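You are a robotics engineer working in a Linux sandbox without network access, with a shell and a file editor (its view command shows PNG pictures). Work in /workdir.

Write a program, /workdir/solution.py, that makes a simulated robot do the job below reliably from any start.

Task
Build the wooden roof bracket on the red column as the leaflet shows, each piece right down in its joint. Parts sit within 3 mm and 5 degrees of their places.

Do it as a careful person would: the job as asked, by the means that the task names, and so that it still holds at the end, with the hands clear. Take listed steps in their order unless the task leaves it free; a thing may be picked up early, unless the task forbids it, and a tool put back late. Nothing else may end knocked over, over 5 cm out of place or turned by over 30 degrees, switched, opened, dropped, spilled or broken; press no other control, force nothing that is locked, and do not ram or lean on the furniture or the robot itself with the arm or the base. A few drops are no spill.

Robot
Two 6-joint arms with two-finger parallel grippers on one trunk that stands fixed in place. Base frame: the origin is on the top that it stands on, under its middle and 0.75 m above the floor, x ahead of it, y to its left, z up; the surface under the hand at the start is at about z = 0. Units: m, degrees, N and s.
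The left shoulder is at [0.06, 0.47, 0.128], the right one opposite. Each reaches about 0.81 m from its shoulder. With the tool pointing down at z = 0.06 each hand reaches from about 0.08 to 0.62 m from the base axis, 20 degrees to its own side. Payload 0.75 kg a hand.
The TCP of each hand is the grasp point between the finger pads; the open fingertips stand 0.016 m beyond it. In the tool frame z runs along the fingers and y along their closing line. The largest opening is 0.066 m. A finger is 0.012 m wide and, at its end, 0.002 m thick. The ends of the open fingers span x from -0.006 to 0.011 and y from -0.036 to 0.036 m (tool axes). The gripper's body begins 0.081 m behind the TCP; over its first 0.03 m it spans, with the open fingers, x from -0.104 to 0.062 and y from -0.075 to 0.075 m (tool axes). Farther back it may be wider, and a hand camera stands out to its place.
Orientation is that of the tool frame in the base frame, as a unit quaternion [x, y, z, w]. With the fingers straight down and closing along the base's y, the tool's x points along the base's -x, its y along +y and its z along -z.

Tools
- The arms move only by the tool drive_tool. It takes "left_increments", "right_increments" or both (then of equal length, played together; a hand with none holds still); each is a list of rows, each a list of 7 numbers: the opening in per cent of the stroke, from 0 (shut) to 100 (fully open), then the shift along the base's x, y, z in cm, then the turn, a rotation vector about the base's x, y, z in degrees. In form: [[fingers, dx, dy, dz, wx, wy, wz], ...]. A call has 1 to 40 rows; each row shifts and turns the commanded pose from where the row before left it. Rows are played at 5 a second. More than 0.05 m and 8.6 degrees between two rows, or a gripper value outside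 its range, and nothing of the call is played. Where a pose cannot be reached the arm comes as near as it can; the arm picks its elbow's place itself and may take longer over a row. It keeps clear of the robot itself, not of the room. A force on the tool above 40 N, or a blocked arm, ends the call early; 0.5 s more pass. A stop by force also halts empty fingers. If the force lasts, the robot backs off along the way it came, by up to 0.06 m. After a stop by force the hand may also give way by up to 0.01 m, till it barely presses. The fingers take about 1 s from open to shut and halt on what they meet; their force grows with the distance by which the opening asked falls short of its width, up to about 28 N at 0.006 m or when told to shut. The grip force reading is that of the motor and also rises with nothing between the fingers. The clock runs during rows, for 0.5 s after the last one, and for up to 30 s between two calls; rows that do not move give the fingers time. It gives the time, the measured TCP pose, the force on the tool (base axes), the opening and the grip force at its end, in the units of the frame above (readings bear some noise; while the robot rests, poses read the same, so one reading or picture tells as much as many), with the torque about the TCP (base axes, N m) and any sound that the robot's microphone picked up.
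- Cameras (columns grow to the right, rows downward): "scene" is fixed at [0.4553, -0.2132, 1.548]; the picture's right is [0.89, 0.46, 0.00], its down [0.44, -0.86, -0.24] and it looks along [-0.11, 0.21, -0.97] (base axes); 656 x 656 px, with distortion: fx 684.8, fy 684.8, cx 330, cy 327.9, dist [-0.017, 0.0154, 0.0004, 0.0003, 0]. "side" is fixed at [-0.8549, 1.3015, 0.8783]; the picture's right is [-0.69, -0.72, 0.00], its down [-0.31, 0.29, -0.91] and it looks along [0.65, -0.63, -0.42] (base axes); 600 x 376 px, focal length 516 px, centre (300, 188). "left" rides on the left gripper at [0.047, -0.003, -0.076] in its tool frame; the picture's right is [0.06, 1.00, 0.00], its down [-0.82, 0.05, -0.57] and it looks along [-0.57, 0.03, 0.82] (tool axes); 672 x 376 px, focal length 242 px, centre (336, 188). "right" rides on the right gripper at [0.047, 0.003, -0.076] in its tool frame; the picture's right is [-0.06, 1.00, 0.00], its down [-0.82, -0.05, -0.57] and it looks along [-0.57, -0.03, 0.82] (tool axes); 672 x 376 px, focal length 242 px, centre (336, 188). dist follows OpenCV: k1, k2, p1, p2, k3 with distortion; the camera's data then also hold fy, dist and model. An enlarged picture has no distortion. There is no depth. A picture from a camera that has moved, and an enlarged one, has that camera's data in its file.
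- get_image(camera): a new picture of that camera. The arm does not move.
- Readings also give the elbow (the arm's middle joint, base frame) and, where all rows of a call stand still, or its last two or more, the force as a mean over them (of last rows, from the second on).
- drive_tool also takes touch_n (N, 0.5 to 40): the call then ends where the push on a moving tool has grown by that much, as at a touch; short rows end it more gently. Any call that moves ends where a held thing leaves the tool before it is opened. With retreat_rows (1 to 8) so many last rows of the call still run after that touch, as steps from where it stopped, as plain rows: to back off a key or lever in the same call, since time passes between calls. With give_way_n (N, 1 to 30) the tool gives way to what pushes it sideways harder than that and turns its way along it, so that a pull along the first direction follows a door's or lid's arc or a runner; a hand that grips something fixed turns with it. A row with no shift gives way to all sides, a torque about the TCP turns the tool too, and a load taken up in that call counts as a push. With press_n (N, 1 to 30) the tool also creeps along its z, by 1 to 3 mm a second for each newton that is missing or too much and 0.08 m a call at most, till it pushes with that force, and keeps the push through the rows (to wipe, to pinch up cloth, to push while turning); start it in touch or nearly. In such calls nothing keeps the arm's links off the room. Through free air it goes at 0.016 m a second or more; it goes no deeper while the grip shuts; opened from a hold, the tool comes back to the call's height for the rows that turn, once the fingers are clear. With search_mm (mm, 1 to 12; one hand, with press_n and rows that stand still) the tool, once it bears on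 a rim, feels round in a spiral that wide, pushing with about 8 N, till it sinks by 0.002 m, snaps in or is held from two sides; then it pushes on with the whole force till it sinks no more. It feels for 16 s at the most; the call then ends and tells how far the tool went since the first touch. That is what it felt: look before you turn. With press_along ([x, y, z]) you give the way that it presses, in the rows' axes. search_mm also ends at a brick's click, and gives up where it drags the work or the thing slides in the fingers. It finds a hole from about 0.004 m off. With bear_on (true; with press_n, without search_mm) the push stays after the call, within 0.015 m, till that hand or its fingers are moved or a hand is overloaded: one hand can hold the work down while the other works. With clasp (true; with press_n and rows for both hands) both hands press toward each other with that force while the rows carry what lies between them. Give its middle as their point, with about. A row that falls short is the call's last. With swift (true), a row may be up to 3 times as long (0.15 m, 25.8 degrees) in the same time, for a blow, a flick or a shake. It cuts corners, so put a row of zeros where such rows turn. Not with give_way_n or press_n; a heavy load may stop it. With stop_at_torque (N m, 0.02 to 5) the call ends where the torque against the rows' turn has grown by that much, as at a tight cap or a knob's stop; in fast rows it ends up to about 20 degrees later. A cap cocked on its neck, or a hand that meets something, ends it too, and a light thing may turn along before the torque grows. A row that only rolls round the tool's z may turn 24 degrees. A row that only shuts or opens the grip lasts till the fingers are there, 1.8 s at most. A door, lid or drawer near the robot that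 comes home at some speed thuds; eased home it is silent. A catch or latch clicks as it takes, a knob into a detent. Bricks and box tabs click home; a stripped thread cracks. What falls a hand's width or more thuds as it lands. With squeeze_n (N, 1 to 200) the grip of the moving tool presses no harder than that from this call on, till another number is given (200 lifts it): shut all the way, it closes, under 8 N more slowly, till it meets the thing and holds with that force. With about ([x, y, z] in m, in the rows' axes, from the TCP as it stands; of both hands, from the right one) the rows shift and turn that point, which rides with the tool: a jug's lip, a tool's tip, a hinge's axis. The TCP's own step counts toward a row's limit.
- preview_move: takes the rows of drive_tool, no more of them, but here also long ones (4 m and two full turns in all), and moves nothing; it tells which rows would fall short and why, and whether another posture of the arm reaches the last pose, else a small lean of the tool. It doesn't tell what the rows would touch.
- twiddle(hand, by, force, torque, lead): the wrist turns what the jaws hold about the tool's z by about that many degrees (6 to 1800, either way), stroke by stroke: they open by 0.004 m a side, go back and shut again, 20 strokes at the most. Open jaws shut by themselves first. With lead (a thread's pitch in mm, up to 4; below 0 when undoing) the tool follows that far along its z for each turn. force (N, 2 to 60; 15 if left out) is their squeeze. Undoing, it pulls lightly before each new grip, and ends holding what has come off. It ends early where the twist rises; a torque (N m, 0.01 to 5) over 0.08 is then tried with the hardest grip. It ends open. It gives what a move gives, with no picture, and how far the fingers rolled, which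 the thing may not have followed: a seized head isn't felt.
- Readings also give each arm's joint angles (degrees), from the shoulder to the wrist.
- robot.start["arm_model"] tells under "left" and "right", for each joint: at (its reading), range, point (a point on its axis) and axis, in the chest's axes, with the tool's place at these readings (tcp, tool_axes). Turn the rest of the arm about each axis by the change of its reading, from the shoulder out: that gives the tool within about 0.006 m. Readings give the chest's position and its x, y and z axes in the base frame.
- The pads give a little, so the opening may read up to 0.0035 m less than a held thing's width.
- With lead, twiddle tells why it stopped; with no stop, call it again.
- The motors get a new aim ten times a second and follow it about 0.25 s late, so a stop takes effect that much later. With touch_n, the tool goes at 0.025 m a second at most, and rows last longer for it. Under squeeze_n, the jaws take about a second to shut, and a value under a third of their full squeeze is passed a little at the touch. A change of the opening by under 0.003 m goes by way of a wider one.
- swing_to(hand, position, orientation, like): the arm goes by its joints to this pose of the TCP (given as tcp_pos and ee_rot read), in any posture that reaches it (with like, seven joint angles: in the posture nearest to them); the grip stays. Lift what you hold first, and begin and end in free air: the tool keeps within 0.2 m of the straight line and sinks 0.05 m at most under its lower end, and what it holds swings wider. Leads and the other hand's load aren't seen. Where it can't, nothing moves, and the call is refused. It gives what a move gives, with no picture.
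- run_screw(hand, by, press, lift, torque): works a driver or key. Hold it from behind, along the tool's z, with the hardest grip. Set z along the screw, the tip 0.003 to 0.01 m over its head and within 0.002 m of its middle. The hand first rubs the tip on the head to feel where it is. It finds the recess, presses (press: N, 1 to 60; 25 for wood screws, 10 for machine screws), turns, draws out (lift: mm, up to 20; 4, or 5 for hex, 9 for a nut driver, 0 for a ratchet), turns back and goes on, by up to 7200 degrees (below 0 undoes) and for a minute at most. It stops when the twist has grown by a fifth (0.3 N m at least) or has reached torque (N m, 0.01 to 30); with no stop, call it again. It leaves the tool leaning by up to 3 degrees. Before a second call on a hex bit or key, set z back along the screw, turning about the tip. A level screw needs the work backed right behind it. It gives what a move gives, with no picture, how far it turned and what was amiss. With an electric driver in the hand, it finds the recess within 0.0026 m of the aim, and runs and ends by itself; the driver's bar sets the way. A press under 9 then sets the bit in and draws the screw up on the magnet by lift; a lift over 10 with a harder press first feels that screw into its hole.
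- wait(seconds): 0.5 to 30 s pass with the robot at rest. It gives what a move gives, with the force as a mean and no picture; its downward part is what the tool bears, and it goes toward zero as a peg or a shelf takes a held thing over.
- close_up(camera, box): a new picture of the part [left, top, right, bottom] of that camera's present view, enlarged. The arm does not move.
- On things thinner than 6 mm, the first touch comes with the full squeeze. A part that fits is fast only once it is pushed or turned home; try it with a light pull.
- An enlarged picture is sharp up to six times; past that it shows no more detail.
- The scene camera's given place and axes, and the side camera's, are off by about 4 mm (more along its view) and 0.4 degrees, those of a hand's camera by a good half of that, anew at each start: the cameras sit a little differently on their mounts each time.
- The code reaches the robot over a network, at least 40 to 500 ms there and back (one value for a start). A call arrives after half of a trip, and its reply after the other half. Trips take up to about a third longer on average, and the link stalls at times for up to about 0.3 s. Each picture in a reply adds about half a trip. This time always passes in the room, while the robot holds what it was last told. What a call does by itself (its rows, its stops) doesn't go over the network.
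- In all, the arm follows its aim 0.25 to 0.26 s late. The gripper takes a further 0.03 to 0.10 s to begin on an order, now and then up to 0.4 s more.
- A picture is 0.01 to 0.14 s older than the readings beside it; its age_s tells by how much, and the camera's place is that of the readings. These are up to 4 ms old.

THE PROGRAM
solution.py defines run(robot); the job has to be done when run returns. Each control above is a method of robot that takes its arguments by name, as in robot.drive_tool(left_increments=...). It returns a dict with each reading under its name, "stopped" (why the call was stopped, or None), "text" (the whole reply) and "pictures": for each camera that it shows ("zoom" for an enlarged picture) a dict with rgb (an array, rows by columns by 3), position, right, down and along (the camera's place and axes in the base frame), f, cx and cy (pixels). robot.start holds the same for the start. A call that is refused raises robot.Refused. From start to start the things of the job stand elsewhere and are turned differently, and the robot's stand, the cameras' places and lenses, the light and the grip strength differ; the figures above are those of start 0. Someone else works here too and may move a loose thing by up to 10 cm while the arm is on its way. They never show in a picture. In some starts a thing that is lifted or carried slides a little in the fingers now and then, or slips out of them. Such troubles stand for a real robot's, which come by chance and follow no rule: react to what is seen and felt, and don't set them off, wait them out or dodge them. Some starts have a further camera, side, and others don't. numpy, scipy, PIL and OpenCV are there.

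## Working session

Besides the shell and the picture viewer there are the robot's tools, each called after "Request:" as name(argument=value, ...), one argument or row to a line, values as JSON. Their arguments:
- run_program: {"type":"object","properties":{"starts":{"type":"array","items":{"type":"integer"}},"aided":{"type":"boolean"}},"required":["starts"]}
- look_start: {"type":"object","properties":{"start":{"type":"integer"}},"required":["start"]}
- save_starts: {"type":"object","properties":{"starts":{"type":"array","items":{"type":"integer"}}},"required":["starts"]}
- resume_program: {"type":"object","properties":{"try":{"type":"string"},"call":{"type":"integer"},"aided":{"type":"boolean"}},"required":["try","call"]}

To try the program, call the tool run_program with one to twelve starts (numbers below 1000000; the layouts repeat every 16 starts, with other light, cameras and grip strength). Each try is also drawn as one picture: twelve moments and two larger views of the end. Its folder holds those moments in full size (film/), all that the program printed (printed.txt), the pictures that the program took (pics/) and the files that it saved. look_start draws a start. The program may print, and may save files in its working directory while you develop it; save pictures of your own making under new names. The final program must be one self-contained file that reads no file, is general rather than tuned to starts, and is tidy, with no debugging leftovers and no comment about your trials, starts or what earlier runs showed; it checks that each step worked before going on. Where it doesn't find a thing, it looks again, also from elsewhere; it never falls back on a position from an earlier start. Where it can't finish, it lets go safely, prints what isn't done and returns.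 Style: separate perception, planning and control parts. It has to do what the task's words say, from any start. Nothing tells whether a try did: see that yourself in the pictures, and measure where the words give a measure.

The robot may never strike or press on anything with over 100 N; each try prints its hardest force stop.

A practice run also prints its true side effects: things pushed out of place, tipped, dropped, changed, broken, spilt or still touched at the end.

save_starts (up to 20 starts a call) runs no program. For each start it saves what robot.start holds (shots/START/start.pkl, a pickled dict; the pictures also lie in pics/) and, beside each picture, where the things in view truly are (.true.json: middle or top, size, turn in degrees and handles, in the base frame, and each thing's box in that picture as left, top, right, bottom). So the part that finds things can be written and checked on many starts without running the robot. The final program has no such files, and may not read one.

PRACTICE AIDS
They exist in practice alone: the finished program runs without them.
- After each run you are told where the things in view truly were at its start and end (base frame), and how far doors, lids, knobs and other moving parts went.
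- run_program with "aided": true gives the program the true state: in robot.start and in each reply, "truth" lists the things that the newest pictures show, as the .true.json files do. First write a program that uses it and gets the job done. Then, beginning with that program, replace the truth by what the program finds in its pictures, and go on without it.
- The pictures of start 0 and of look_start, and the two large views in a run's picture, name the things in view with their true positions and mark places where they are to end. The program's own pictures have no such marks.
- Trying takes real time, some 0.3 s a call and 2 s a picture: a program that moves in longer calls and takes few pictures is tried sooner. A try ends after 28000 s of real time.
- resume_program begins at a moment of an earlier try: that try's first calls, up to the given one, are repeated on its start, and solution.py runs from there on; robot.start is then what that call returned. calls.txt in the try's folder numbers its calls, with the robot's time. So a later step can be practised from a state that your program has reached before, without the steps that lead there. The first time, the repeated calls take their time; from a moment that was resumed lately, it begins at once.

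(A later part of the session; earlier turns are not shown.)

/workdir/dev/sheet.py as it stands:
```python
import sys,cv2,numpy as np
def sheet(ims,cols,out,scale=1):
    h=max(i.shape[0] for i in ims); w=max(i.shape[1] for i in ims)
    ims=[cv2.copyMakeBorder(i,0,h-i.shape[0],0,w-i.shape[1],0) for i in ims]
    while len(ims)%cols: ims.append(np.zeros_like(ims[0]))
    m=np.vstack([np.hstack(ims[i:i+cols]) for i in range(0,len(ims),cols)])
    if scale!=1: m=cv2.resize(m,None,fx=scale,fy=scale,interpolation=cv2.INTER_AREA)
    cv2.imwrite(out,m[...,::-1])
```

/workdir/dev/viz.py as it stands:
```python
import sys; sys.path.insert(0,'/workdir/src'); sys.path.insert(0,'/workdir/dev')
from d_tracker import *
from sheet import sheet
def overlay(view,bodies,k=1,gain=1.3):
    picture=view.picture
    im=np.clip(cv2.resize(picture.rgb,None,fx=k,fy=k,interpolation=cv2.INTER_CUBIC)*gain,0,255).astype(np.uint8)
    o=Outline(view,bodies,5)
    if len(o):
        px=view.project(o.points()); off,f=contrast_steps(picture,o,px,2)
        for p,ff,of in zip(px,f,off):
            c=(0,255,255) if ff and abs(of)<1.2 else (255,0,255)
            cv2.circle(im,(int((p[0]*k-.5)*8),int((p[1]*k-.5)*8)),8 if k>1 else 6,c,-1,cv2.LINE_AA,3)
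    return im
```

```bash
cd /workdir; cat src/f_eyes.py; cat dev/hooks.py
```

```text
from e_finder import *

# ---------------------------------------------------------------------------------------------
# Looking: takes pictures and keeps the model in step with them
# ---------------------------------------------------------------------------------------------

BORNE_OUT = 0.4  # the share of a piece's edges that has to be found
CLEARLY = 0.65   # the share that leaves no doubt about its pose


class Eyes:
    def __init__(self, robot, site):
        self.robot, self.site = robot, site
        self.lenses = {name: Picture(robot.start['pictures'][name]) for name in SIDES + ('scene',)}
        self.greys = {name: table_grey(View(lens, Body(lens.camera), [])) for name, lens in self.lenses.items()}
        self.interest = np.zeros(AREA.shape[:2], np.float32)  # how likely each cell is to hold a missing piece
        self.searched = []      # the spots looked at since, each with the camera's place
        self.refuted = []       # pieces that a hand did not find as the scene camera showed them
        self.disturbed = False  # once a piece has been lost, it may lie on its side
        self.due = True         # whether the table has to be looked over before the work goes on

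    def close_up(self, camera, low, high):
        corners = np.round(np.r_[low, high]).astype(int).tolist()
        return self.robot.close_up(camera=camera, box=corners)['pictures']['zoom']

    def shoot(self, hand, spot=None, radius=np.inf):
        """A view from a hand's camera, enlarged to a ball round the spot."""
        lens = self.lenses[hand.side]
        centre, depth = (lens.centre, 1.0) if spot is None else lens.project(spot, hand.camera.world)
        size = lens.size * np.clip(2 * radius * lens.f / depth / lens.size[1], 0.2, 1.0)
        low = np.clip(centre - size / 2, 0, lens.size - size)
        picture = Picture(self.close_up(hand.side, low, low + size), self.greys[hand.side])
        return View(picture, hand.camera, [body for body in self.site.screens() if body is not hand.palm])

    def fingers_view(self, hand):
        """A view of the hand's own fingertips, and these as bodies that stay as they are now."""
        tips = [Body(body.local, solid_from_mm(finger(sign)[:1]), hand.tool) for sign, body in hand.fingers.items()]
        roots = [Body(body.local, solid_from_mm(finger(sign)[1:], spacing=None), hand.tool)
                 for sign, body in hand.fingers.items()]
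        view = self.shoot(hand, hand.tool.world[:3, 3], 25 * MM + hand.opening / 3)
        return View(view.picture, view.camera, roots), tips

    @staticmethod
    def calibrate(hand, view, tips):
        """Finds where the camera really sits on the hand."""
        fit = Fit().free(hand.camera, 3 * MM, 0.2 * DEG, home=hand.mount)
        fit.run([view], tips, ((20, False), (14, False), (8, False), (4, False), (2, False)))
        return fit.share(*tips) > 0.5

    # Finding what is missing

    def lose(self, piece, fallen=False):
        """Forgets where a piece is; it is first sought near its last place."""
        if piece in self.site.loose:
            self.site.loose.remove(piece)
        self.refuted += [] if fallen else [piece]
        self.disturbed = True
        self.suspect(piece.world[:2, 3], 0.25 if fallen else 0.1)

    def start_afresh(self):
        self.refuted, self.disturbed = [], True
        self.suspect()

    def lose_bracket(self):
        self.site.located = False
        self.suspect(self.site.column.world[:2, 3], 0.15)

    def suspect(self, centre=(0.3, 0.1), spread=np.inf):
        self.interest = 1 / (1 + (norm(AREA - centre, axis=2) / spread) ** 4)
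        self.searched, self.due = self.searched[-4:], True

    def survey(self):
        """Looks over the table with the scene camera, close-up by close-up."""
        site, lens = self.site, self.lenses['scene']
        cells = AREA[self.interest * site.workspace() > 0.05][::7]
        pixels = np.vstack([lens.project(np.c_[cells, np.full(len(cells), z)], lens.camera)[0] for z in (0.0, 0.2)])
        size = lens.size * 0.35
        corners = np.array(list(itertools.product(*np.linspace((0, 0), lens.size - size, 3).T)))
        tiles = [self.close_up('scene', low, low + size) for low in corners
                 if np.all((pixels > low) & (pixels < low + size), axis=1).any()]
        if tiles:
            picture = Picture(stitched(tiles), self.greys['scene'])
            view = View(picture, Body(picture.camera), site.screens() + site.held)
            if not site.leaflet:
                site.leaflet = find_leaflet(view)
                site.trays = find_trays(view, [site.leaflet])
            if len(site.built) > 1 and not site.located:
                self.find_bracket(view, site.loose + [site.leaflet], 1.0)
                site.located = True  # if it is nowhere as a whole, a part of it has fallen
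            self.forget_absent(view)
            self.refuted = [piece for piece in self.refuted if view.cover(piece, [])[1] > 0.7]
            view.screens += self.refuted
            self.take_in(view, 1.0)

    def forget_absent(self, view):
        """Forgets the pieces that are no longer where they were, on the table or on the bracket."""
        site = self.site

        def is_gone(piece):
            seen, agree = view.cover(piece, [each for each in site.built if each is not piece] + [site.leaflet])
            return seen > 0.6 and agree < 0.4

        site.loose = [piece for piece in site.loose if not is_gone(piece)]
        for seat in site.seats[:0:-1]:
            if seat.piece and is_gone(seat.piece):
                site.vacate(seat)
                self.disturbed = True

    def search(self, hand, spot):
        """Looks for missing pieces with a hand's camera: closely at a spot, and all round it."""
        wide = self.look([hand], spot, np.inf, [hand]).views[0]
        if self.disturbed:
            radius = 0.15 if any(kind.is_bar for kind in self.site.missing()) else 0.07
            self.take_in(self.shoot(hand, spot, radius), 4.0)
        self.take_in(wide, 4.0)

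    def take_in(self, view, slack):
        site = self.site
        known = site.loose + [site.leaflet]
        if not site.located:
            self.find_bracket(view, known, slack)
        known += site.built * site.located
        overhead, wanted = Overhead(view, known), site.missing() - Counter([COLUMN])
        found = overhead.find(wanted, known, self.disturbed, slack)
        for piece in found:
            piece.local = site.resting(piece)
        site.loose += found
        pieces = grown(overhead.covered(site.loose), 4)
        self.interest[overhead.lit | pieces | grown(footprint([site.leaflet] + site.built[:site.located]), 4)] = 0
        self.interest[overhead.hints({kind.colour for kind in site.missing()}) & ~pieces] = 6
        self.interest *= site.workspace()
        site.rough[overhead.open] = (overhead.steps() | overhead.coloured | ~overhead.lit)[overhead.open]
        site.rough[pieces] = 0

    def find_bracket(self, view, known, slack):
        """Finds the column, together with what is built on it."""
        site = self.site
        above, kind = site.built[1:], COLUMN
        if above:
            back = inverse(site.column.world)
            lumps = [(apply(back @ piece.world, lump), colour) for piece in site.built
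                     for lump, colour in zip(piece.solid.lumps, piece.solid.colours)]
            kind = Kind('bracket', Solid(lumps), ([WOOD] + [p.kind.colour for p in above if p.kind.is_bar])[-1], 1)
        level = kind.solid.high[2] - MID_LEVEL
        for piece in Overhead(view, known, level).find(Counter([kind]), known, slack=slack):
            yaw = yaw_of(piece.world) if above else 90 * DEG + wrap(yaw_of(piece.world), 90 * DEG)
            site.seats[0].piece, site.located = site.column or piece, True
            site.column.local = pose(piece.world[:3, 3] * [1, 1, 0], rot_z(yaw))

    # Following what is known

    def near(self, spot):
        pieces = self.site.built + self.site.loose
        return [piece for piece in pieces if norm(piece.middle - spot) < piece.solid.radius + 0.16]

    def look(self, hands, spot, radius, fresh=(), needed=(), share=BORNE_OUT):
        """Fits the hands and the pieces round a spot to what these hands' cameras see.

        The fresh hands have come far since their last look. If one of the needed groups of pieces
        is not borne out, the model stays as it was and the result is None.
        """
        views = [self.shoot(hand, spot, radius) for hand in hands]
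        held = [hand.held for hand in hands if hand.held]
        pieces = self.near(spot)
        restore = snapshot(pieces + held + [hand.tool for hand in hands])
        for hand, view in zip(hands, views):
            if hand in fresh and pieces:
                if hand.held:
                    register(hand.held, [view], [hand.held], 6 * MM)
                register(hand.tool, [view], pieces + held, 30 * MM)
                self.fit([hand], [view], pieces + held, COARSE[:4], fresh)
        fit = self.fit(hands, views, pieces + held, MEDIUM, fresh)
        if any(fit.share(*group) < share for group in needed):
            restore()
            return None
        if needed and list(fresh) == hands[:1] == hands:
            excess = hands[0].excess()
            for body in {hands[0].tool, needed[0][0].chain()[-1]}:
                body.local = excess @ body.local
        for hand in hands:
            hand.note_sighting()
        return fit

    def inspect(self, hands, piece, radius, guesses):
        """Fits a piece from each of these poses, and keeps the outcome that explains most edges."""
        site = self.site
        views = [self.shoot(hand, piece.middle, radius) for hand in hands]
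        pieces = self.near(piece.middle) + [hand.held for hand in hands if hand.held]
        bodies = pieces + [hand.tool for hand in hands]
        restore, outcomes = snapshot(bodies), []
        for guess in guesses:
            restore()
            piece.local = guess if piece.carrier is None else inverse(piece.carrier.world) @ guess
            fit = self.fit(hands, views, pieces, MEDIUM, unsure=piece)
            outcomes.append((sum(fit.evidence.values()), fit, snapshot(bodies)))
        self.outcomes = outcomes
        _, fit, take_up = max(outcomes, key=lambda outcome: outcome[0])
        take_up()
        for hand in hands:
            hand.note_sighting()
        return fit

    def look_in_hand(self, hand):
        """Finds how the held piece lies in the fingers, even if it has slid or swung round the pads."""
        piece = hand.held
        view = self.shoot(hand, hand.tool.world[:3, 3], 70 * MM if piece.kind.is_bar else 42 * MM)
        before, outcomes = piece.local, []
        for swing in np.array([0, -12, 12, -25, 25, -40, 40]) * DEG:
            piece.local = pose(PAD, rot_y(swing)) @ pose(-PAD) @ before
            register(piece, [view], [piece], 10 * MM if swing else 6 * MM)
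            piece.local[1, 3] -= apply(piece.local, piece.kind.core)[1]
            fit = Fit().free(piece, np.array([3, 1, 3]) * MM, np.array([2, 6, 2]) * DEG, hand.tool.world[:3, :3])
            outcomes.append((fit.run([view], [piece], COARSE).share(piece) - 0.1 * abs(swing), fit, piece.local))
            if outcomes[0][0] > 0.7:
                break
        share, fit, local = max(outcomes, key=lambda outcome: outcome[0])
        piece.local = local if share > BORNE_OUT else before
        return fit

    def fit(self, hands, views, bodies, stages, fresh=(), unsure=None):
        fit = Fit()
        for hand in hands:
            doubt = 1.0 if hand in fresh else 0.3
            fit.free(hand.tool, 8 * MM * doubt, 2.5 * DEG * doubt)
            if hand.held:
                fit.free(hand.held, np.array([2, 0.4, 2]) * MM, np.array([0.7, 3, 0.7]) * DEG, hand.tool.world[:3, :3])
        for seat in self.site.seats[1:]:
            if seat.piece in bodies and seat.piece is not unsure:
                fit.free(seat.piece, seat.play[:3], seat.play[3:], seat.piece.world[:3, :3], seat.home)
        for piece in bodies:
            if piece is unsure:
                fit.free(piece, 4 * MM, 6 * DEG)
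            elif piece in self.site.loose:
                tilt = 0.4 if tilt_of(piece.world) < 4 * DEG else 3
                fit.free(piece, 2 * MM, np.array([tilt, tilt, 3]) * DEG, home=self.site.resting(piece))
        return fit.run(views, bodies, stages)
"""Dev only: logs and overlays for the job."""
import sys; sys.path.insert(0,'/workdir/dev')
import time,pickle,os,traceback,types,shutil
SRC=os.environ.get('JOBSRC','/workdir/dev/frozen.py')
import importlib.util
spec=importlib.util.spec_from_file_location('job',SRC); J=importlib.util.module_from_spec(spec); sys.modules['job']=J
for m in 'a_geometry b_parts c_model d_tracker e_finder f_eyes g_planner h_drive i_job'.split(): sys.modules[m]=J
spec.loader.exec_module(J)
from job import *
from viz import overlay
from sheet import sheet
np.set_printoptions(precision=1,suppress=True,linewidth=200)
LOG=open('log.txt','w',buffering=1); T0=time.time(); N=[0]; CALLS=[0]; CTX={'t':0}
def log(*a): print(' '.join(' '.join(map(str,('c%d'%CALLS[0],)+a)).replace('[ ','[').split(' ')).replace('  ',' ').replace('  ',' '),file=LOG)
U=np.r_[[MM]*3,[DEG]*3]
TRUTH=[]; MOVES=[]; LOOKS=[]
class Counting:
    def __init__(s,r): s._r=r; s.start=r.start; s.Refused=r.Refused
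    def __getattr__(s,k):
        f=getattr(s._r,k)
        def g(**kw):
            CALLS[0]+=1; r=f(**kw)
            CTX['t']=r.get('t',CTX['t'])
            if k=='drive_tool': MOVES.append((CALLS[0],list(kw)[0][:-11],{n:v for n,v in r.items() if n.startswith(list(kw)[0][:4])}))
            if k=='drive_tool' and (r['stopped'] or 'short' in r['text'] or 'thud' in r['text'] or 'sound' in r['text']): log('TEXT',' | '.join(l for l in r['text'].split('\n') if not l.startswith(('left_','right_','chest','t:')))[:300])
            if r.get('truth'): CTX['truth']=r['truth']; TRUTH.append((CALLS[0],r['truth']))
            return r
        return g
def wrap_(cls,name,after=None,before=None):
    f=getattr(cls,name)
    def g(*a,**k):
        if before: before(*a,**k)
        r=f(*a,**k)
        if after: after(r,*a,**k)
        return r
    setattr(cls,name,g)
def save(tag,fit):
    N[0]+=1; bodies=[b for b in fit.expected]
    if bodies and fit.views: sheet([overlay(v,bodies,gain=1.2) for v in fit.views],len(fit.views),'v%03d_%s.jpg'%(N[0],tag))
    return N[0]
def after_fit(fit,*a,**k): CTX['fit']=fit
wrap_(Eyes,'fit',after_fit)
def after_look(fit,eyes,hands,spot,radius,fresh=(),needed=(),share=None,unsure=None):
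    failed=fit is None; fit=fit or CTX['fit']
    S=eyes.site; n=save('look',fit); txt=' FAILED' if failed else ''
    for h in hands:
        if h in fresh: txt+=' %s d%s t%s'%(h.side[0],np.round(h.drift/MM).astype(int),np.round(h.twist/DEG).astype(int))
        if h.held:
            txt+=' held %.2f'%fit.share(h.held); c=step_between(CTX.get('hold',h.held.local),h.held.local)/U; CTX['hold']=h.held.local
            if np.abs(c).max()>2.5 and np.abs(c).max()<80: txt+=' MOVED %s'%c
    b=[p for p in S.built if p in fit.expected]; l=[p for p in S.loose if p in fit.expected]
    if l and not S.held and unsure is None: txt+=' loose %.2f'%fit.share(min(l,key=lambda p:norm(p.middle-spot)))
    if b: txt+=' built %.2f'%fit.share(*b)
    if S.held and S.empty and S.column and norm(S.held[0].middle-S.column.middle)<.3:
        e=step_between(S.target(S.empty[0]),S.held[0].world)/U; txt+=' ERR %s'%e
    if unsure is not None:
        for s in S.seats:
            if s.piece is unsure: txt+=' SEAT %s %.2f'%(step_between(S.target(s),unsure.world)/U,fit.share(unsure))
        txt+=' each '+' '.join('%d/%d'%(fit.found[p],fit.expected[p]) for p in S.built)
    if len(S.built)>1 and b: txt+=' L%s'%(step_between(S.seats[1].home,S.seats[1].piece.local)[3:]/DEG)
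    LOOKS.append((CALLS[0],bool(fresh),failed,[(h.side,h.reading,h.tool.local,h.held.world if h.held else None) for h in hands],[p.world for p in S.built]))
    log(' v%d'%n,'F' if fresh else ' ',txt)
wrap_(Eyes,'look',after_look)
wrap_(Eyes,'inspect',lambda fit,e,hands,seat,r:after_look(fit,e,hands,seat.piece.middle,r,(),(),None,seat.piece))
def after_inhand(fit,eyes,hand):
    CTX['hold']=hand.held.local
    h=inverse(hand.held.local); log(' v%d inhand %.2f pad'%(save('inhand',fit),fit.share(hand.held)),apply(h,PAD)/MM,'axis z',h[:3,2]/DEG,'w %.1f'%(hand.opening/MM))
wrap_(Eyes,'look_in_hand',after_inhand)
def after_take(r,eyes,view,slack):
    S=eyes.site; N[0]+=1; im=overlay(view,S.built+S.loose) if S.built+S.loose else view.picture.rgb.copy()
    for tr in S.trays:
        for l in tr.solid.lumps: cv2.polylines(im,[cv2.convexHull(view.project(apply(tr.world,l)).astype(np.int32))],True,(255,0,0),1)
    sheet([im],1,'v%03d_find.jpg'%N[0]); log(' v%d FOUND'%N[0],len(S.loose),'missing',{k.name:v for k,v in S.missing().items()},'tilted',[(p.kind.name,round(tilt_of(p.world)/DEG)) for p in S.loose if tilt_of(p.world)>.1],'TRUE',[(t['name'],np.round(np.array(t['centre'])*1000).astype(int).tolist(),t['tilt']) for t in CTX.get('truth',[]) if t.get('tilt',0)>5 or (t['centre'][2]>.025 and t['centre'][2]<.1 and 'col' not in t['name'])])
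    sheet([np.dstack([S.rough*255,np.clip(eyes.interest*100,0,255),0*S.rough]).astype(np.uint8)],1,'v%03d_map.png'%N[0])
wrap_(Eyes,'take_in',after_take)
wrap_(Job,'pick',None,lambda j,p:log('PICK',p.hand.side,p.piece.kind.name,p.piece.middle*1000,'cost %.1f'%p.cost,'tool z',p.hold[:3,2]/DEG,'pad',apply(p.hold,PAD)/MM,'manner',MANNERS.index(p.manner),'t %.0f'%CTX['t']) if p else log('PICK none'))
wrap_(Job,'put_down',lambda r,j,h,p:log(' down at',j.site.loose[-1].middle*1000),lambda j,h,p:log('PUT',h.side))
wrap_(Job,'hand_over',None,lambda j,h,p:log('HANDOVER',h.side,p.frame[:3,3]*1000,'cost %.1f'%p.cost,'pad',apply(p.hold,PAD)/MM,'z',p.hold[:3,2]/DEG))
wrap_(Job,'fit_in',None,lambda j,h,s,p:log('FIT',h.side,j.site.seats.index(s),s.kind.name,p.frame[:3,3]*1000,'cost %.1f'%p.cost))
wrap_(Job,'travel',lambda r,j,h,g,*a,**k:log(' travel',h.side,'off',(h.reading[:3,3]-h.kinematics.tool(g)[:3,3])/MM))
def b_settle(d,*a,**k): CTX['c']=CALLS[0]
def a_settle(r,d,body,goal,tol,on_arc=False,tries=0):
    if CALLS[0]>CTX['c']: log(' settle',CALLS[0]-CTX['c'],r,d.misfit(body,goal,tol,on_arc)[0])
wrap_(Drive,'settle',a_settle,b_settle)
wrap_(Drive,'sink',lambda r,d,b,l,*a:log(' sink',CALLS[0]-CTX['c'],r,'%.1f'%((b.world[2,3]-l)/MM)),b_settle)
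import state
def keep(tag,*more):
    j=CTX['job']; state.dump(J,'s%04d_%s.pkl'%(CALLS[0],tag),(j.site,j.eyes.greys,j.eyes.interest,{h.side:(d.friction,d.aim,d.command,d.opening) for h,d in j.drives.items()})+more)
wrap_(Job,'advance',None,lambda j:keep('advance'))
wrap_(Eyes,'take_in',None,lambda e,v,s:keep('take',v,s))
wrap_(Eyes,'shoot',lambda v,e,h,*a:keep('shot'+h.side[0],v))
_init=Setback.__init__
def init(self,*a): _init(self,*a); log('SETBACK',*a)
Setback.__init__=init
START=int(os.getcwd().rsplit('start',1)[1]) if 'start' in os.getcwd() else 0
if 500<=START<1000:
    RND=np.random.default_rng(START); _follow=Drive.follow; _travel=Job.travel
    def travel(j,h,*a,**k):
        CTX['drop']=bool(h.held) and RND.random()<(.28 if START<700 else .2)
        try: return _travel(j,h,*a,**k)
        finally: CTX['drop']=False
    def follow(d,path,stride=.03):
        if CTX.get('drop') and d.hand.held:
            route=[d.hand.joints,*path]; ls=np.cumsum([0]+[length_of(a,b) for a,b in zip(route,route[1:])]); at=(RND.uniform(.02,.85) if START<700 else RND.uniform(.7,.999))*ls[-1]; i=np.searchsorted(ls,at)
            _follow(d,route[1:i]+[route[i-1]+(route[i]-route[i-1])*(at-ls[i-1])/(ls[i]-ls[i-1])],stride)
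            log('CHAOS drop',d.hand.held.kind.name,d.hand.held.middle*1000); CTX['drop']=False; CTX['dropped']=d.hand.held.kind.name
            d.grip(STROKE); d.grip(0.0)
        _follow(d,path,stride)
    Job.travel=travel; Drive.follow=follow
def run(robot):
    job=CTX['job']=Job(Counting(robot))
    try: job.build()
    except Exception: log(traceback.format_exc()[-1200:]); print(traceback.format_exc()[-150:])
    pickle.dump(TRUTH,open('truth.pkl','wb')); pickle.dump((MOVES,LOOKS),open('moves.pkl','wb')); log('END cpu',time.process_time(),'built',len(job.site.built)-1,'t',CTX['t']); print('built',len(job.site.built)-1,'calls',CALLS[0],'real s',round(time.time()-T0))
```

```bash
cd /workdir; cat src/b_parts.py src/c_model.py
```

```text
from a_geometry import *

# ---------------------------------------------------------------------------------------------
# The pieces, in millimetres: origin in the middle of the underside, x along the slot or the bar
# ---------------------------------------------------------------------------------------------

HALF_SLOT, CHAMFER = 8.4, 1.35


def peg(side, low, high, x=0.0):
    return square(side, low, x) + square(side, high - 1.25, x) + square(side - 2.5, high, x), WOOD


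def small_block():
    lumps = [(square(21, 0) + square(28, 8) + square(28, 12), WOOD)]
    for y in (-1, 1):
        lumps.append((box((-14, 14), (y * HALF_SLOT, y * 14), (12, 20 - CHAMFER))
                      + box((-14, 14), (y * (HALF_SLOT + CHAMFER), y * 14), [20]), WOOD))
    return solid_from_mm(lumps)


def large_block():
    lumps = [(square(42, 0) + square(56, 14) + square(56, 21), WOOD)]
    wide, narrow = np.array([HALF_SLOT, 28]), np.array([HALF_SLOT + CHAMFER, 28])
    for x, y in itertools.product((-1, 1), repeat=2):
        lumps.append((box(x * wide, y * wide, (21, 33 - CHAMFER)) + box(x * narrow, y * narrow, [33]), WOOD))
    return solid_from_mm(lumps)


def bar(colour, half, pegs):
    """A green bar is notched from above, a blue one from below."""
    if pegs:
        profile = [(half - 26, 0), (half - 15, 2), (half - 6, 6.5), (half, 13), (half, 22)]
    else:
        profile = [(half - 12, 0), (half, 9), (half, 14), (half - 8, 22)]
    if colour == GREEN:
        profile += [(HALF_SLOT, 0), (HALF_SLOT, 22 - CHAMFER), (HALF_SLOT + CHAMFER, 22)]
    else:
        profile += [(HALF_SLOT + CHAMFER, 0), (HALF_SLOT, CHAMFER), (HALF_SLOT, 22)]
    sides = (-7.95, 7.95)
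    lumps = [([(end * x, y, z) for x, z in profile for y in sides], colour) for end in (-1, 1)]
    lumps.append((box((-HALF_SLOT, HALF_SLOT), sides, (0, 11) if colour == GREEN else (11, 22)), colour))
    return solid_from_mm(lumps + [peg(8, 22, 28, end * (half - 11)) for end in (-1, 1) if pegs])


def tray_rim(length, width):
    x, y = length / 2, width / 2
    walls = [((i * x, i * (x - 3.5)), (-y, y)) for i in (-1, 1)] + [((-x, x), (j * y, j * (y - 3.5))) for j in (-1, 1)]
    return solid_from_mm([(box(xs, ys, (0, 12)), NEUTRAL) for xs, ys in walls], spacing=None)


def column():
    return solid_from_mm([(square(128.6, 0) + square(128.6, 19.3), STONE),
                          (ring(35.3, 19.3) + ring(35.3, 26) + ring(24, 31.7), STONE),
                          (ring(22, 32) + ring(22, 79.2) + ring(19.45, 85), RED), peg(16, 85, 94)])


@dataclass(eq=False)
class Kind:
    name: str
    solid: Solid
    colour: int
    symmetry: int        # in how many turns about its z it looks the same
    toppled: tuple = ()  # the turns that lay it on its other faces
    grips: tuple = ()    # where the pads may go: x and z (mm), the hand's heading (degrees), and a cost

    @property
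    def width(self):
        return 2 * self.solid.high[1]

    @property
    def is_bar(self):
        return self.solid.high[0] > 2 * self.width

    @property
    def core(self):
        """The middle of its body, without pegs."""
        return 11 * MM * UP if self.is_bar else self.solid.middle

    def alike(self, frame):
        """The poses in which it looks as it does in this one."""
        return [frame @ pose(axes=rot_z(2 * np.pi * turn / self.symmetry)) for turn in range(self.symmetry)]

    @cached_property
    def turnovers(self):
        """The turns about its core after which it fills about the same room, but lies in another way."""
        turns = [np.eye(3)]
        for turn in Rotation.create_group('O').as_matrix():
            same = any(np.allclose(alike[:3, :3], other) for alike in self.alike(pose(axes=turn)) for other in turns)
            if not same and (turn[0, 0] > 0.9 or not self.is_bar):
                turns.append(turn)
        return [pose(self.core, turn) @ pose(-self.core) for turn in turns[1:]]

    def rests(self, toppled):
        """Its poses on a surface at z = 0, with its middle over the origin."""
        turns = (np.eye(3),) + (self.toppled if toppled else ())
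        return [pose(np.r_[-(turn @ self.solid.middle)[:2], -(self.solid.corners @ turn[2]).min()], turn)
                for turn in turns]


class Piece(Body):
    def __init__(self, kind, local):
        super().__init__(local, kind.solid)
        self.kind = kind


ROLLED = (rot_x(90 * DEG), rot_x(180 * DEG))
COLUMN = Kind('column', column(), RED, 4)
LARGE = Kind('large block', large_block(), WOOD, 4, ROLLED + (rot_x(63.4 * DEG),), [(0, 16, 0, 0.0)])
SMALL = Kind('small block', small_block(), WOOD, 2, ROLLED + (rot_x(66.4 * DEG), rot_y(90 * DEG), rot_y(66.4 * DEG)),
             [(0, 13.5, 0, 0.0), (0, 17, 0, 0.8), (0, 20.5, 0, 2.5), (0, 11.5, 90, 1.5)])
BARS = [[Kind(name.format(word), bar(colour, half, pegs), colour, 2, ROLLED,
              [(end * x, 12, 0, x / 120 + 0.4 * (end > 0)) for x in spots for end in (-1, 1)])
         for word, colour in (('green', GREEN), ('blue', BLUE))]
        for name, half, pegs, spots in (('short {} arm', 62, True, (43,)), ('long {} arm', 100, True, (23, 80)),
                                        ('{} beam', 122, False, (28, 55)))]

TRAYS = (tray_rim(280.5, 300.5), tray_rim(250, 250))
TRAY_FLOOR = 4 * MM

# The leaflet is an A3 sheet that leans back; its origin is in the middle of its lower edge.
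SHEET = np.array([(0, 210, 0), (0, -210, 0), (148, -210, 257), (148, 210, 257)]) * MM
LEAFLET = Solid([(np.vstack([SHEET, SHEET[:2] + [185 * MM, 0, 0]]), NEUTRAL)], spacing=None)


# ---------------------------------------------------------------------------------------------
# The robot, in millimetres; the hand in the tool's axes, a finger with its origin on its pad
# ---------------------------------------------------------------------------------------------

def finger_tip(side):
    return box((-1.3, 8.6), (0, side * 1.7), [15.2]) + box((-11.8, 14.6), (side * 2.8, side * 15), [-14.8])


def finger(side):
    root = box((-11.8, 14.6), (0, side * 15), [-14.8]) + box((-23, 28), (0, side * 22), (-40, -54))
    return [(finger_tip(side), BLACK), (root, BLACK), (box((-19, 21), (0, side * 22), (-54, -80)), BLACK)]


def hulk(*lumps):
    """A solid that is only to be kept clear of."""
    return solid_from_mm([(corners, BLACK) for corners in lumps], spacing=None)


STROKE = 66 * MM
PAD = np.array([3, 0, 8]) * MM  # the point between the pads that bears on a piece
FINGERS = {side: solid_from_mm(finger(side), spacing=None) for side in (-1, 1)}
PALM = hulk(box((-28, 28), (-75, 75), (-79, -108)), box((20, 63), (-13, 13), (-70, -100)),
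            box((-107, -92), (-25, 25), (-98, -128)) + box((-74, -25), (-25, 25), (-112, -146)),
            box((-38, 38), (-36, 36), (-108, -245)))
LINK = hulk(box((-35, 35), (-40, 40), (-30, 310)))
ARM_BASE = hulk(ring(105, 0, 8) + ring(105, 25, 8), ring(72, 0, 8) + ring(72, 150, 8))
ARM_BASE_ROOM = hulk(ring(105, 0, 16) + ring(105, 65, 16) + ring(72, 90, 16), ring(72, 0, 16) + ring(72, 150, 16))
POLE = hulk(ring(45, 0, 8) + ring(36, 70, 8), ring(20, 50, 8) + [(x - 160, y, z) for x, y, z in ring(20, 610, 8)])
# What lies beyond the work area is not known, so the hands stay above it, and on this side of the leaflet's back.
OUTSKIRTS = hulk(box((-300, 800), (-1300, -620), (0, 150)), box((-300, 800), (850, 1300), (0, 150)),
                 box((430, 800), (-1300, -580), (0, 280)))
WALL = hulk(box((0, 200), (-1300, 1300), (0, 900)))
from b_parts import *

# =============================================================================================
# Model: what is known of the arms and of the work
# =============================================================================================

SIDES = ('left', 'right')
WAIST, SHOULDER = 0, 1
MIRRORED = (True, False, False, True, False, True)  # the joints that the left arm counts the other way round

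# Maps of the table have one cell for each point of AREA.
AREA_LOW, AREA_HIGH = np.array([-0.06, -0.62]), np.array([0.74, 0.82])
CELL = 2 * MM
AREA = np.stack(np.meshgrid(*(np.arange(a, b, CELL) for a, b in zip(AREA_LOW, AREA_HIGH)), indexing='ij'), axis=-1)


def to_cells(points):
    return (np.asarray(points)[..., :2] - AREA_LOW) / CELL


def tool_pose(place, heading, lean=0.0):
    """The fingers point down, leaning towards the heading, with the camera behind them."""
    return pose(place, rot_z(heading) @ rot_y(np.pi - lean))


class Kinematics:
    """Six joints: waist, shoulder, elbow, forearm roll, wrist pitch and wrist roll."""

    def __init__(self, start, side):
        model = start['arm_model'][side]
        shoulder, elbow, wrist = np.array(model['point'])[[1, 3, 5]]
        self.shoulder = shoulder + start['chest position']
        self.lengths = norm([elbow - shoulder, wrist - elbow, model['tcp'] - wrist], axis=1)
        outward = np.cross(model['axis'][1], UP)
        self.crank = np.arctan2((elbow - shoulder) @ outward, (elbow - shoulder) @ UP) - model['at'][1] * DEG
        self.limits = np.delete(model['range'], 2, axis=0) * DEG + [5 * DEG, -5 * DEG]
        self.limits[2, 0] = self.crank + 15 * DEG
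        self.limits[4, 0] = 12 * DEG

    def frames(self, joints):
        """The frames of upper arm, forearm and tool, each with z along it."""
        waist = rot_z(joints[0])
        upper = pose(self.shoulder, waist @ rot_y(joints[1] + self.crank))
        fore = pose(self.shoulder + upper[:3, 2] * self.lengths[0], waist @ rot_y(joints[1] + joints[2]))
        axes = fore[:3, :3] @ rot_z(joints[3]) @ rot_y(joints[4]) @ rot_z(joints[5])
        return upper, fore, pose(fore[:3, 3] + fore[:3, 2] * self.lengths[1] + axes[:, 2] * self.lengths[2], axes)

    def tool(self, joints):
        return self.frames(joints)[2]

    def joints(self, tool):
        """The joint angles that come nearest to this pose of the tool."""
        upper, fore, hand = self.lengths
        wrist = tool[:3, 3] - tool[:3, 2] * hand - self.shoulder
        span = np.clip(norm(wrist), 0.05, upper + fore - 1e-6)
        waist, line = np.arctan2(wrist[1], wrist[0]), np.arctan2(norm(wrist[:2]), wrist[2])
        first = line - np.arccos((upper ** 2 + span ** 2 - fore ** 2) / (2 * upper * span))
        second = line + np.arccos((fore ** 2 + span ** 2 - upper ** 2) / (2 * fore * span))
        rest = (rot_z(waist) @ rot_y(second)).T @ tool[:3, :3]
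        return np.array([waist, first - self.crank, second - first + self.crank, np.arctan2(rest[1, 2], rest[0, 2]),
                         np.arccos(np.clip(rest[2, 2], -1, 1)), np.arctan2(rest[2, 1], -rest[2, 0])])

    def leeway(self, joints):
        """How far the joints are from their limits, and the wrist from the waist's axis; negative out of reach."""
        radius = self.lengths[:2] @ np.sin([joints[1] + self.crank, joints[1] + joints[2]])
        return min((joints - self.limits[:, 0]).min(), (self.limits[:, 1] - joints).min(), 4 * (radius - 0.11))

    def jacobian(self, joints, point):
        """Shift of a point on the tool, and the tool's turn, for each joint (base axes)."""
        upper, fore, tool = self.frames(joints)
        wrist = tool[:3, 3] - tool[:3, 2] * self.lengths[2]
        axes = np.array([UP, upper[:3, 1], upper[:3, 1], fore[:3, 2],
                         fore[:3, :3] @ rot_z(joints[3])[:, 1], tool[:3, 2]])
        pivots = np.array([self.shoulder, self.shoulder, fore[:3, 3], wrist, wrist, wrist])
        return np.c_[np.cross(axes, point - pivots), axes].T


def camera_pose(data):
    axes = np.column_stack([data['right'], data['down'], data['along']])
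    return pose(data['position'], Rotation.from_matrix(axes).as_matrix())


class Hand:
    """One arm. Its tool truly is off the readings by a drift and a twist, which the looks find."""

    def __init__(self, start, side):
        self.side, self.kinematics = side, Kinematics(start, side)
        self.outward = 1 if side == 'left' else -1
        self.drift, self.twist, self.sightings = np.zeros(3), np.zeros(3), []
        self.tool = Body(np.eye(4))
        self.fingers = {sign: Body(np.eye(4), solid, self.tool) for sign, solid in FINGERS.items()}
        self.palm = Body(np.eye(4), PALM, self.tool)
        self.links = [Body(np.eye(4), LINK), Body(np.eye(4), LINK)]
        self.base = Body(pose(self.kinematics.shoulder * [1, 1, 0]), ARM_BASE)
        self.held = None
        self.setbacks = 0   # since it took that piece
        self.failures = []  # postures in which something did not work
        self.read(start)
        axes = Rotation.from_matrix(np.transpose(start['arm_model'][side]['tool_axes'])).as_matrix()
        self.mount = inverse(pose(self.reading[:3, 3], axes)) @ camera_pose(start['pictures'][side])
        self.camera = Body(self.mount, carrier=self.tool)

    @property
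    def bodies(self):
        return [*self.fingers.values(), self.palm, *self.links]

    def read(self, reply):
        self.opening = reply[self.side + '_grip_width']
        self.angles = np.delete(reply[self.side + '_joint angles'], 2) * DEG * np.where(MIRRORED, -self.outward, 1)
        for sign, body in self.fingers.items():
            body.local = pose((0, sign * self.opening / 2, 0))
        self.stand_at(pose(reply[self.side + '_tcp_pos'], Rotation.from_quat(reply[self.side + '_ee_rot']).as_matrix()))

    def stand_at(self, reading):
        self.reading, self.joints = reading, self.kinematics.joints(reading)
        self.tool.local = self.corrected(reading)
        self.links[0].local, self.links[1].local, _ = self.kinematics.frames(self.joints)

    def corrected(self, reading):
        return pose(reading[:3, 3] + self.drift, reading[:3, :3] @ to_matrix(self.twist))

    def tool_at(self, joints):
        return self.corrected(self.kinematics.tool(joints))

    def joints_for(self, tool):
        return self.kinematics.joints(pose(tool[:3, 3] - self.drift, tool[:3, :3] @ to_matrix(-self.twist)))

    def note_sighting(self):
        """Takes drift and twist from the tool's fitted pose."""
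        self.drift = self.tool.local[:3, 3] - self.reading[:3, 3]
        self.twist = to_turn(self.reading[:3, :3].T @ self.tool.local[:3, :3])
        self.sightings = [(joints, error) for joints, error in self.sightings if norm(joints - self.joints) > 0.15]
        self.sightings.append((self.joints, np.r_[self.drift, self.twist]))

    def excess(self):
        """The level motion that takes the tool back to within what an arm can be off its readings."""
        place = self.tool.local[:3, 3]
        shift, yaw = (place - self.reading[:3, 3]) * [1, 1, 0], yaw_of(self.tool.local @ inverse(self.reading))
        shift *= max(0.0, 1 - 18 * MM / max(norm(shift), MM))
        return pose(place - shift, rot_z(np.clip(yaw, -6 * DEG, 6 * DEG) - yaw)) @ pose(-place)

    def recall(self, joints):
        """Takes drift and twist from the sightings in postures like this one."""
        postures, errors = map(np.array, zip(*self.sightings or [(joints, np.zeros(6))]))
        weights = 1 / (0.3 + norm((postures - joints) * [2, 2, 2, 1, 1, 0.5], axis=1)) ** 3
        self.drift, self.twist = np.split(np.average(errors, axis=0, weights=weights), 2)
        self.stand_at(self.reading)

    def take(self, piece):
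        """The closing fingers have centred the piece and turned two of its faces flush with them."""
        piece.hand_to(self.tool)
        axes = piece.local[:3, :3]
        across = axes[:, np.abs(axes[1]).argmax()]
        turn = Rotation.align_vectors([[0, np.sign(across[1]), 0]], [across])[0].as_matrix()
        pivot = apply(piece.local, np.clip(apply(inverse(piece.local), PAD), piece.solid.low, piece.solid.high))
        piece.local = pose(pivot, turn) @ pose(-pivot) @ piece.local
        piece.local[1, 3] -= apply(piece.local, piece.kind.core)[1]
        self.held = piece

    def give_up(self):
        piece, self.held = self.held, None
        piece.hand_to(None)
        return piece


@dataclass(eq=False)
class Seat:
    """The place of one piece in the bracket."""
    kind: Kind
    nominal: np.ndarray          # its pose in the column's frame
    carrier: 'Seat' = None       # the seat that it moves with
    guides: tuple = ()           # the seats whose pieces it has to meet
    gates: tuple = ()            # how high above its place it enters a joint
    play: np.ndarray = None      # how far it may stray along and about its axes
    lead: float = 0.0            # how far along x it is best aimed off: a push there tips the bracket towards it
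    piece: Piece = None

    @property
    def home(self):
        return inverse(self.carrier.nominal) @ self.nominal


def leaflet_seats():
    """The column's seat, then those of the pieces in the leaflet's order. Green lies along x."""
    column = Seat(COLUMN, np.eye(4))
    large = Seat(LARGE, pose(85 * MM * UP), column, (column,), (9 * MM,), tolerances((0.25, 0.25, 0.1), (1, 1, 1.5)))
    seats, under, carriers = [column, large], (large,), (large, large)
    for tier, kinds in enumerate(BARS):
        level, ears = (106 + 34 * tier) * MM, 8 * MM if tier else 12 * MM
        play = tolerances((1.2, 0.35, 0.1), (1, 0.15, 0.5))
        green = Seat(kinds[0], pose(level * UP), carriers[0], under, (ears,), play)
        blue = Seat(kinds[1], pose(level * UP, rot_z(90 * DEG)), carriers[1], under + (green,) * len(under),
                    (22 * MM, max(ears, 11 * MM)), play)
        carriers = (green, blue)
        under = tuple(Seat(SMALL, arm.nominal @ pose((end * (arm.kind.solid.high[0] - 11 * MM), 0, 22 * MM)),
                           arm, (arm,), (6 * MM,), tolerances((0.25, 0.25, 0.1), (0.15, 0.15, 2)), end * 0.4 * MM)
                      for arm in carriers for end in (-1, 1) if kinds is not BARS[-1])
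        seats += carriers + under
    return seats


class Site:
    """The hands, the bracket as far as it stands, and the pieces that lie about."""

    def __init__(self, start):
        self.hands = [Hand(start, side) for side in SIDES]
        self.seats = leaflet_seats()
        self.loose = []
        self.leaflet = None
        self.trays = []
        self.located = False  # whether the column's place is known
        self.fixtures = [Body(np.eye(4), POLE)] + [hand.base for hand in self.hands]
        self.rough = np.ones(AREA.shape[:2], np.float32)  # 0 where the table was seen to be bare and even

    @property
    def column(self):
        return self.seats[0].piece

    @property
    def built(self):
        return [seat.piece for seat in self.seats if seat.piece]

    @property
    def held(self):
        return [hand.held for hand in self.hands if hand.held]

    @property
    def empty(self):
        return [seat for seat in self.seats if not seat.piece]

    @property
    def depth(self):
        """How far ahead the table is known to be open."""
        return apply(self.leaflet.world, LEAFLET.corners)[:, 0].max() + 15 * MM if self.leaflet else 0.66

    def seat_for(self, kind):
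        """The next seat if it takes this kind, or else the last one that does."""
        return next(seat for seat in self.empty[:1] + self.empty[::-1] if seat.kind is kind)

    def target(self, seat):
        """Where a seat's piece belongs, given where its guides really are. A slot does not guide it lengthwise."""
        if not all(guide.piece for guide in seat.guides):
            return self.column.world @ seat.nominal
        guess, rows, offsets = seat.carrier.piece.world @ seat.home, [], []
        for guide in seat.guides:
            place = inverse(seat.nominal) @ guide.nominal
            marks = np.array(box(*[(-8 * MM, 8 * MM)] * 3)) + (*place[:2, 3], seat.gates[-1])
            strayed = apply(inverse(guess) @ guide.piece.world @ inverse(place), marks) - marks
            for axis in place[:3, :3].T[guide.kind is SMALL:]:
                rows.append(np.c_[np.tile(axis, (len(marks), 1)), np.cross(marks, axis)])
                offsets.append(strayed @ axis)
        return nudged(guess, np.linalg.lstsq(np.vstack(rows), np.concatenate(offsets), rcond=None)[0])

    def vacate(self, seat):
        """Takes a piece out of the model of the bracket, with all that rests on it, and gives these pieces."""
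        pieces = [piece for above in self.seats if above.piece and seat in above.guides for piece in self.vacate(above)]
        if seat.piece:
            seat.piece.hand_to(None)
            pieces.append(seat.piece)
            seat.piece = None
        return pieces

    def uppermost(self):
        """The seats of the pieces on which nothing rests."""
        filled = [seat for seat in self.seats[1:] if seat.piece]
        return [seat for seat in filled if not any(seat in above.guides for above in filled)]

    def resting(self, piece):
        """A loose piece's pose, made level on the table or in a tray if it is nearly that."""
        if tilt_of(piece.world) > 4 * DEG or piece.world[2, 3] > 12 * MM:
            return piece.world
        inside = any(np.all(np.abs(apply(inverse(tray.world), piece.middle)) < [*tray.solid.high[:2], np.inf])
                     for tray in self.trays)
        return pose(np.r_[piece.world[:2, 3], TRAY_FLOOR * inside], rot_z(yaw_of(piece.world)))

    def other(self, hand):
        return self.hands[1 - self.hands.index(hand)]

    def missing(self):
        """The kinds of the pieces that are still needed and whose places are not known."""
        needed = Counter(seat.kind for seat in self.seats if not (seat.piece if seat.carrier else self.located))
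        return needed - Counter(piece.kind for piece in self.loose + self.held)

    def lacking(self):
        """The kind of thing, if any, that has to be found before the work can go on."""
        kind = self.empty[0].kind if self.located else COLUMN
        return None if any(piece.kind is kind for piece in self.loose + self.held) else kind

    def workspace(self):
        """The cells of the table from which a hand could take a piece."""
        nearest = np.min([norm(AREA - hand.base.world[:2, 3], axis=2) for hand in self.hands], axis=0)
        inside = np.all((AREA > (0.0, -0.6)) & (AREA < (self.depth - 0.04, 0.76)), axis=2)
        return inside & (nearest > 0.12) & (nearest < 0.68) & (norm(AREA, axis=2) > 0.06)

    def screens(self):
        """What may hide the pieces."""
        return self.fixtures + [body for hand in self.hands for body in hand.bodies]
```

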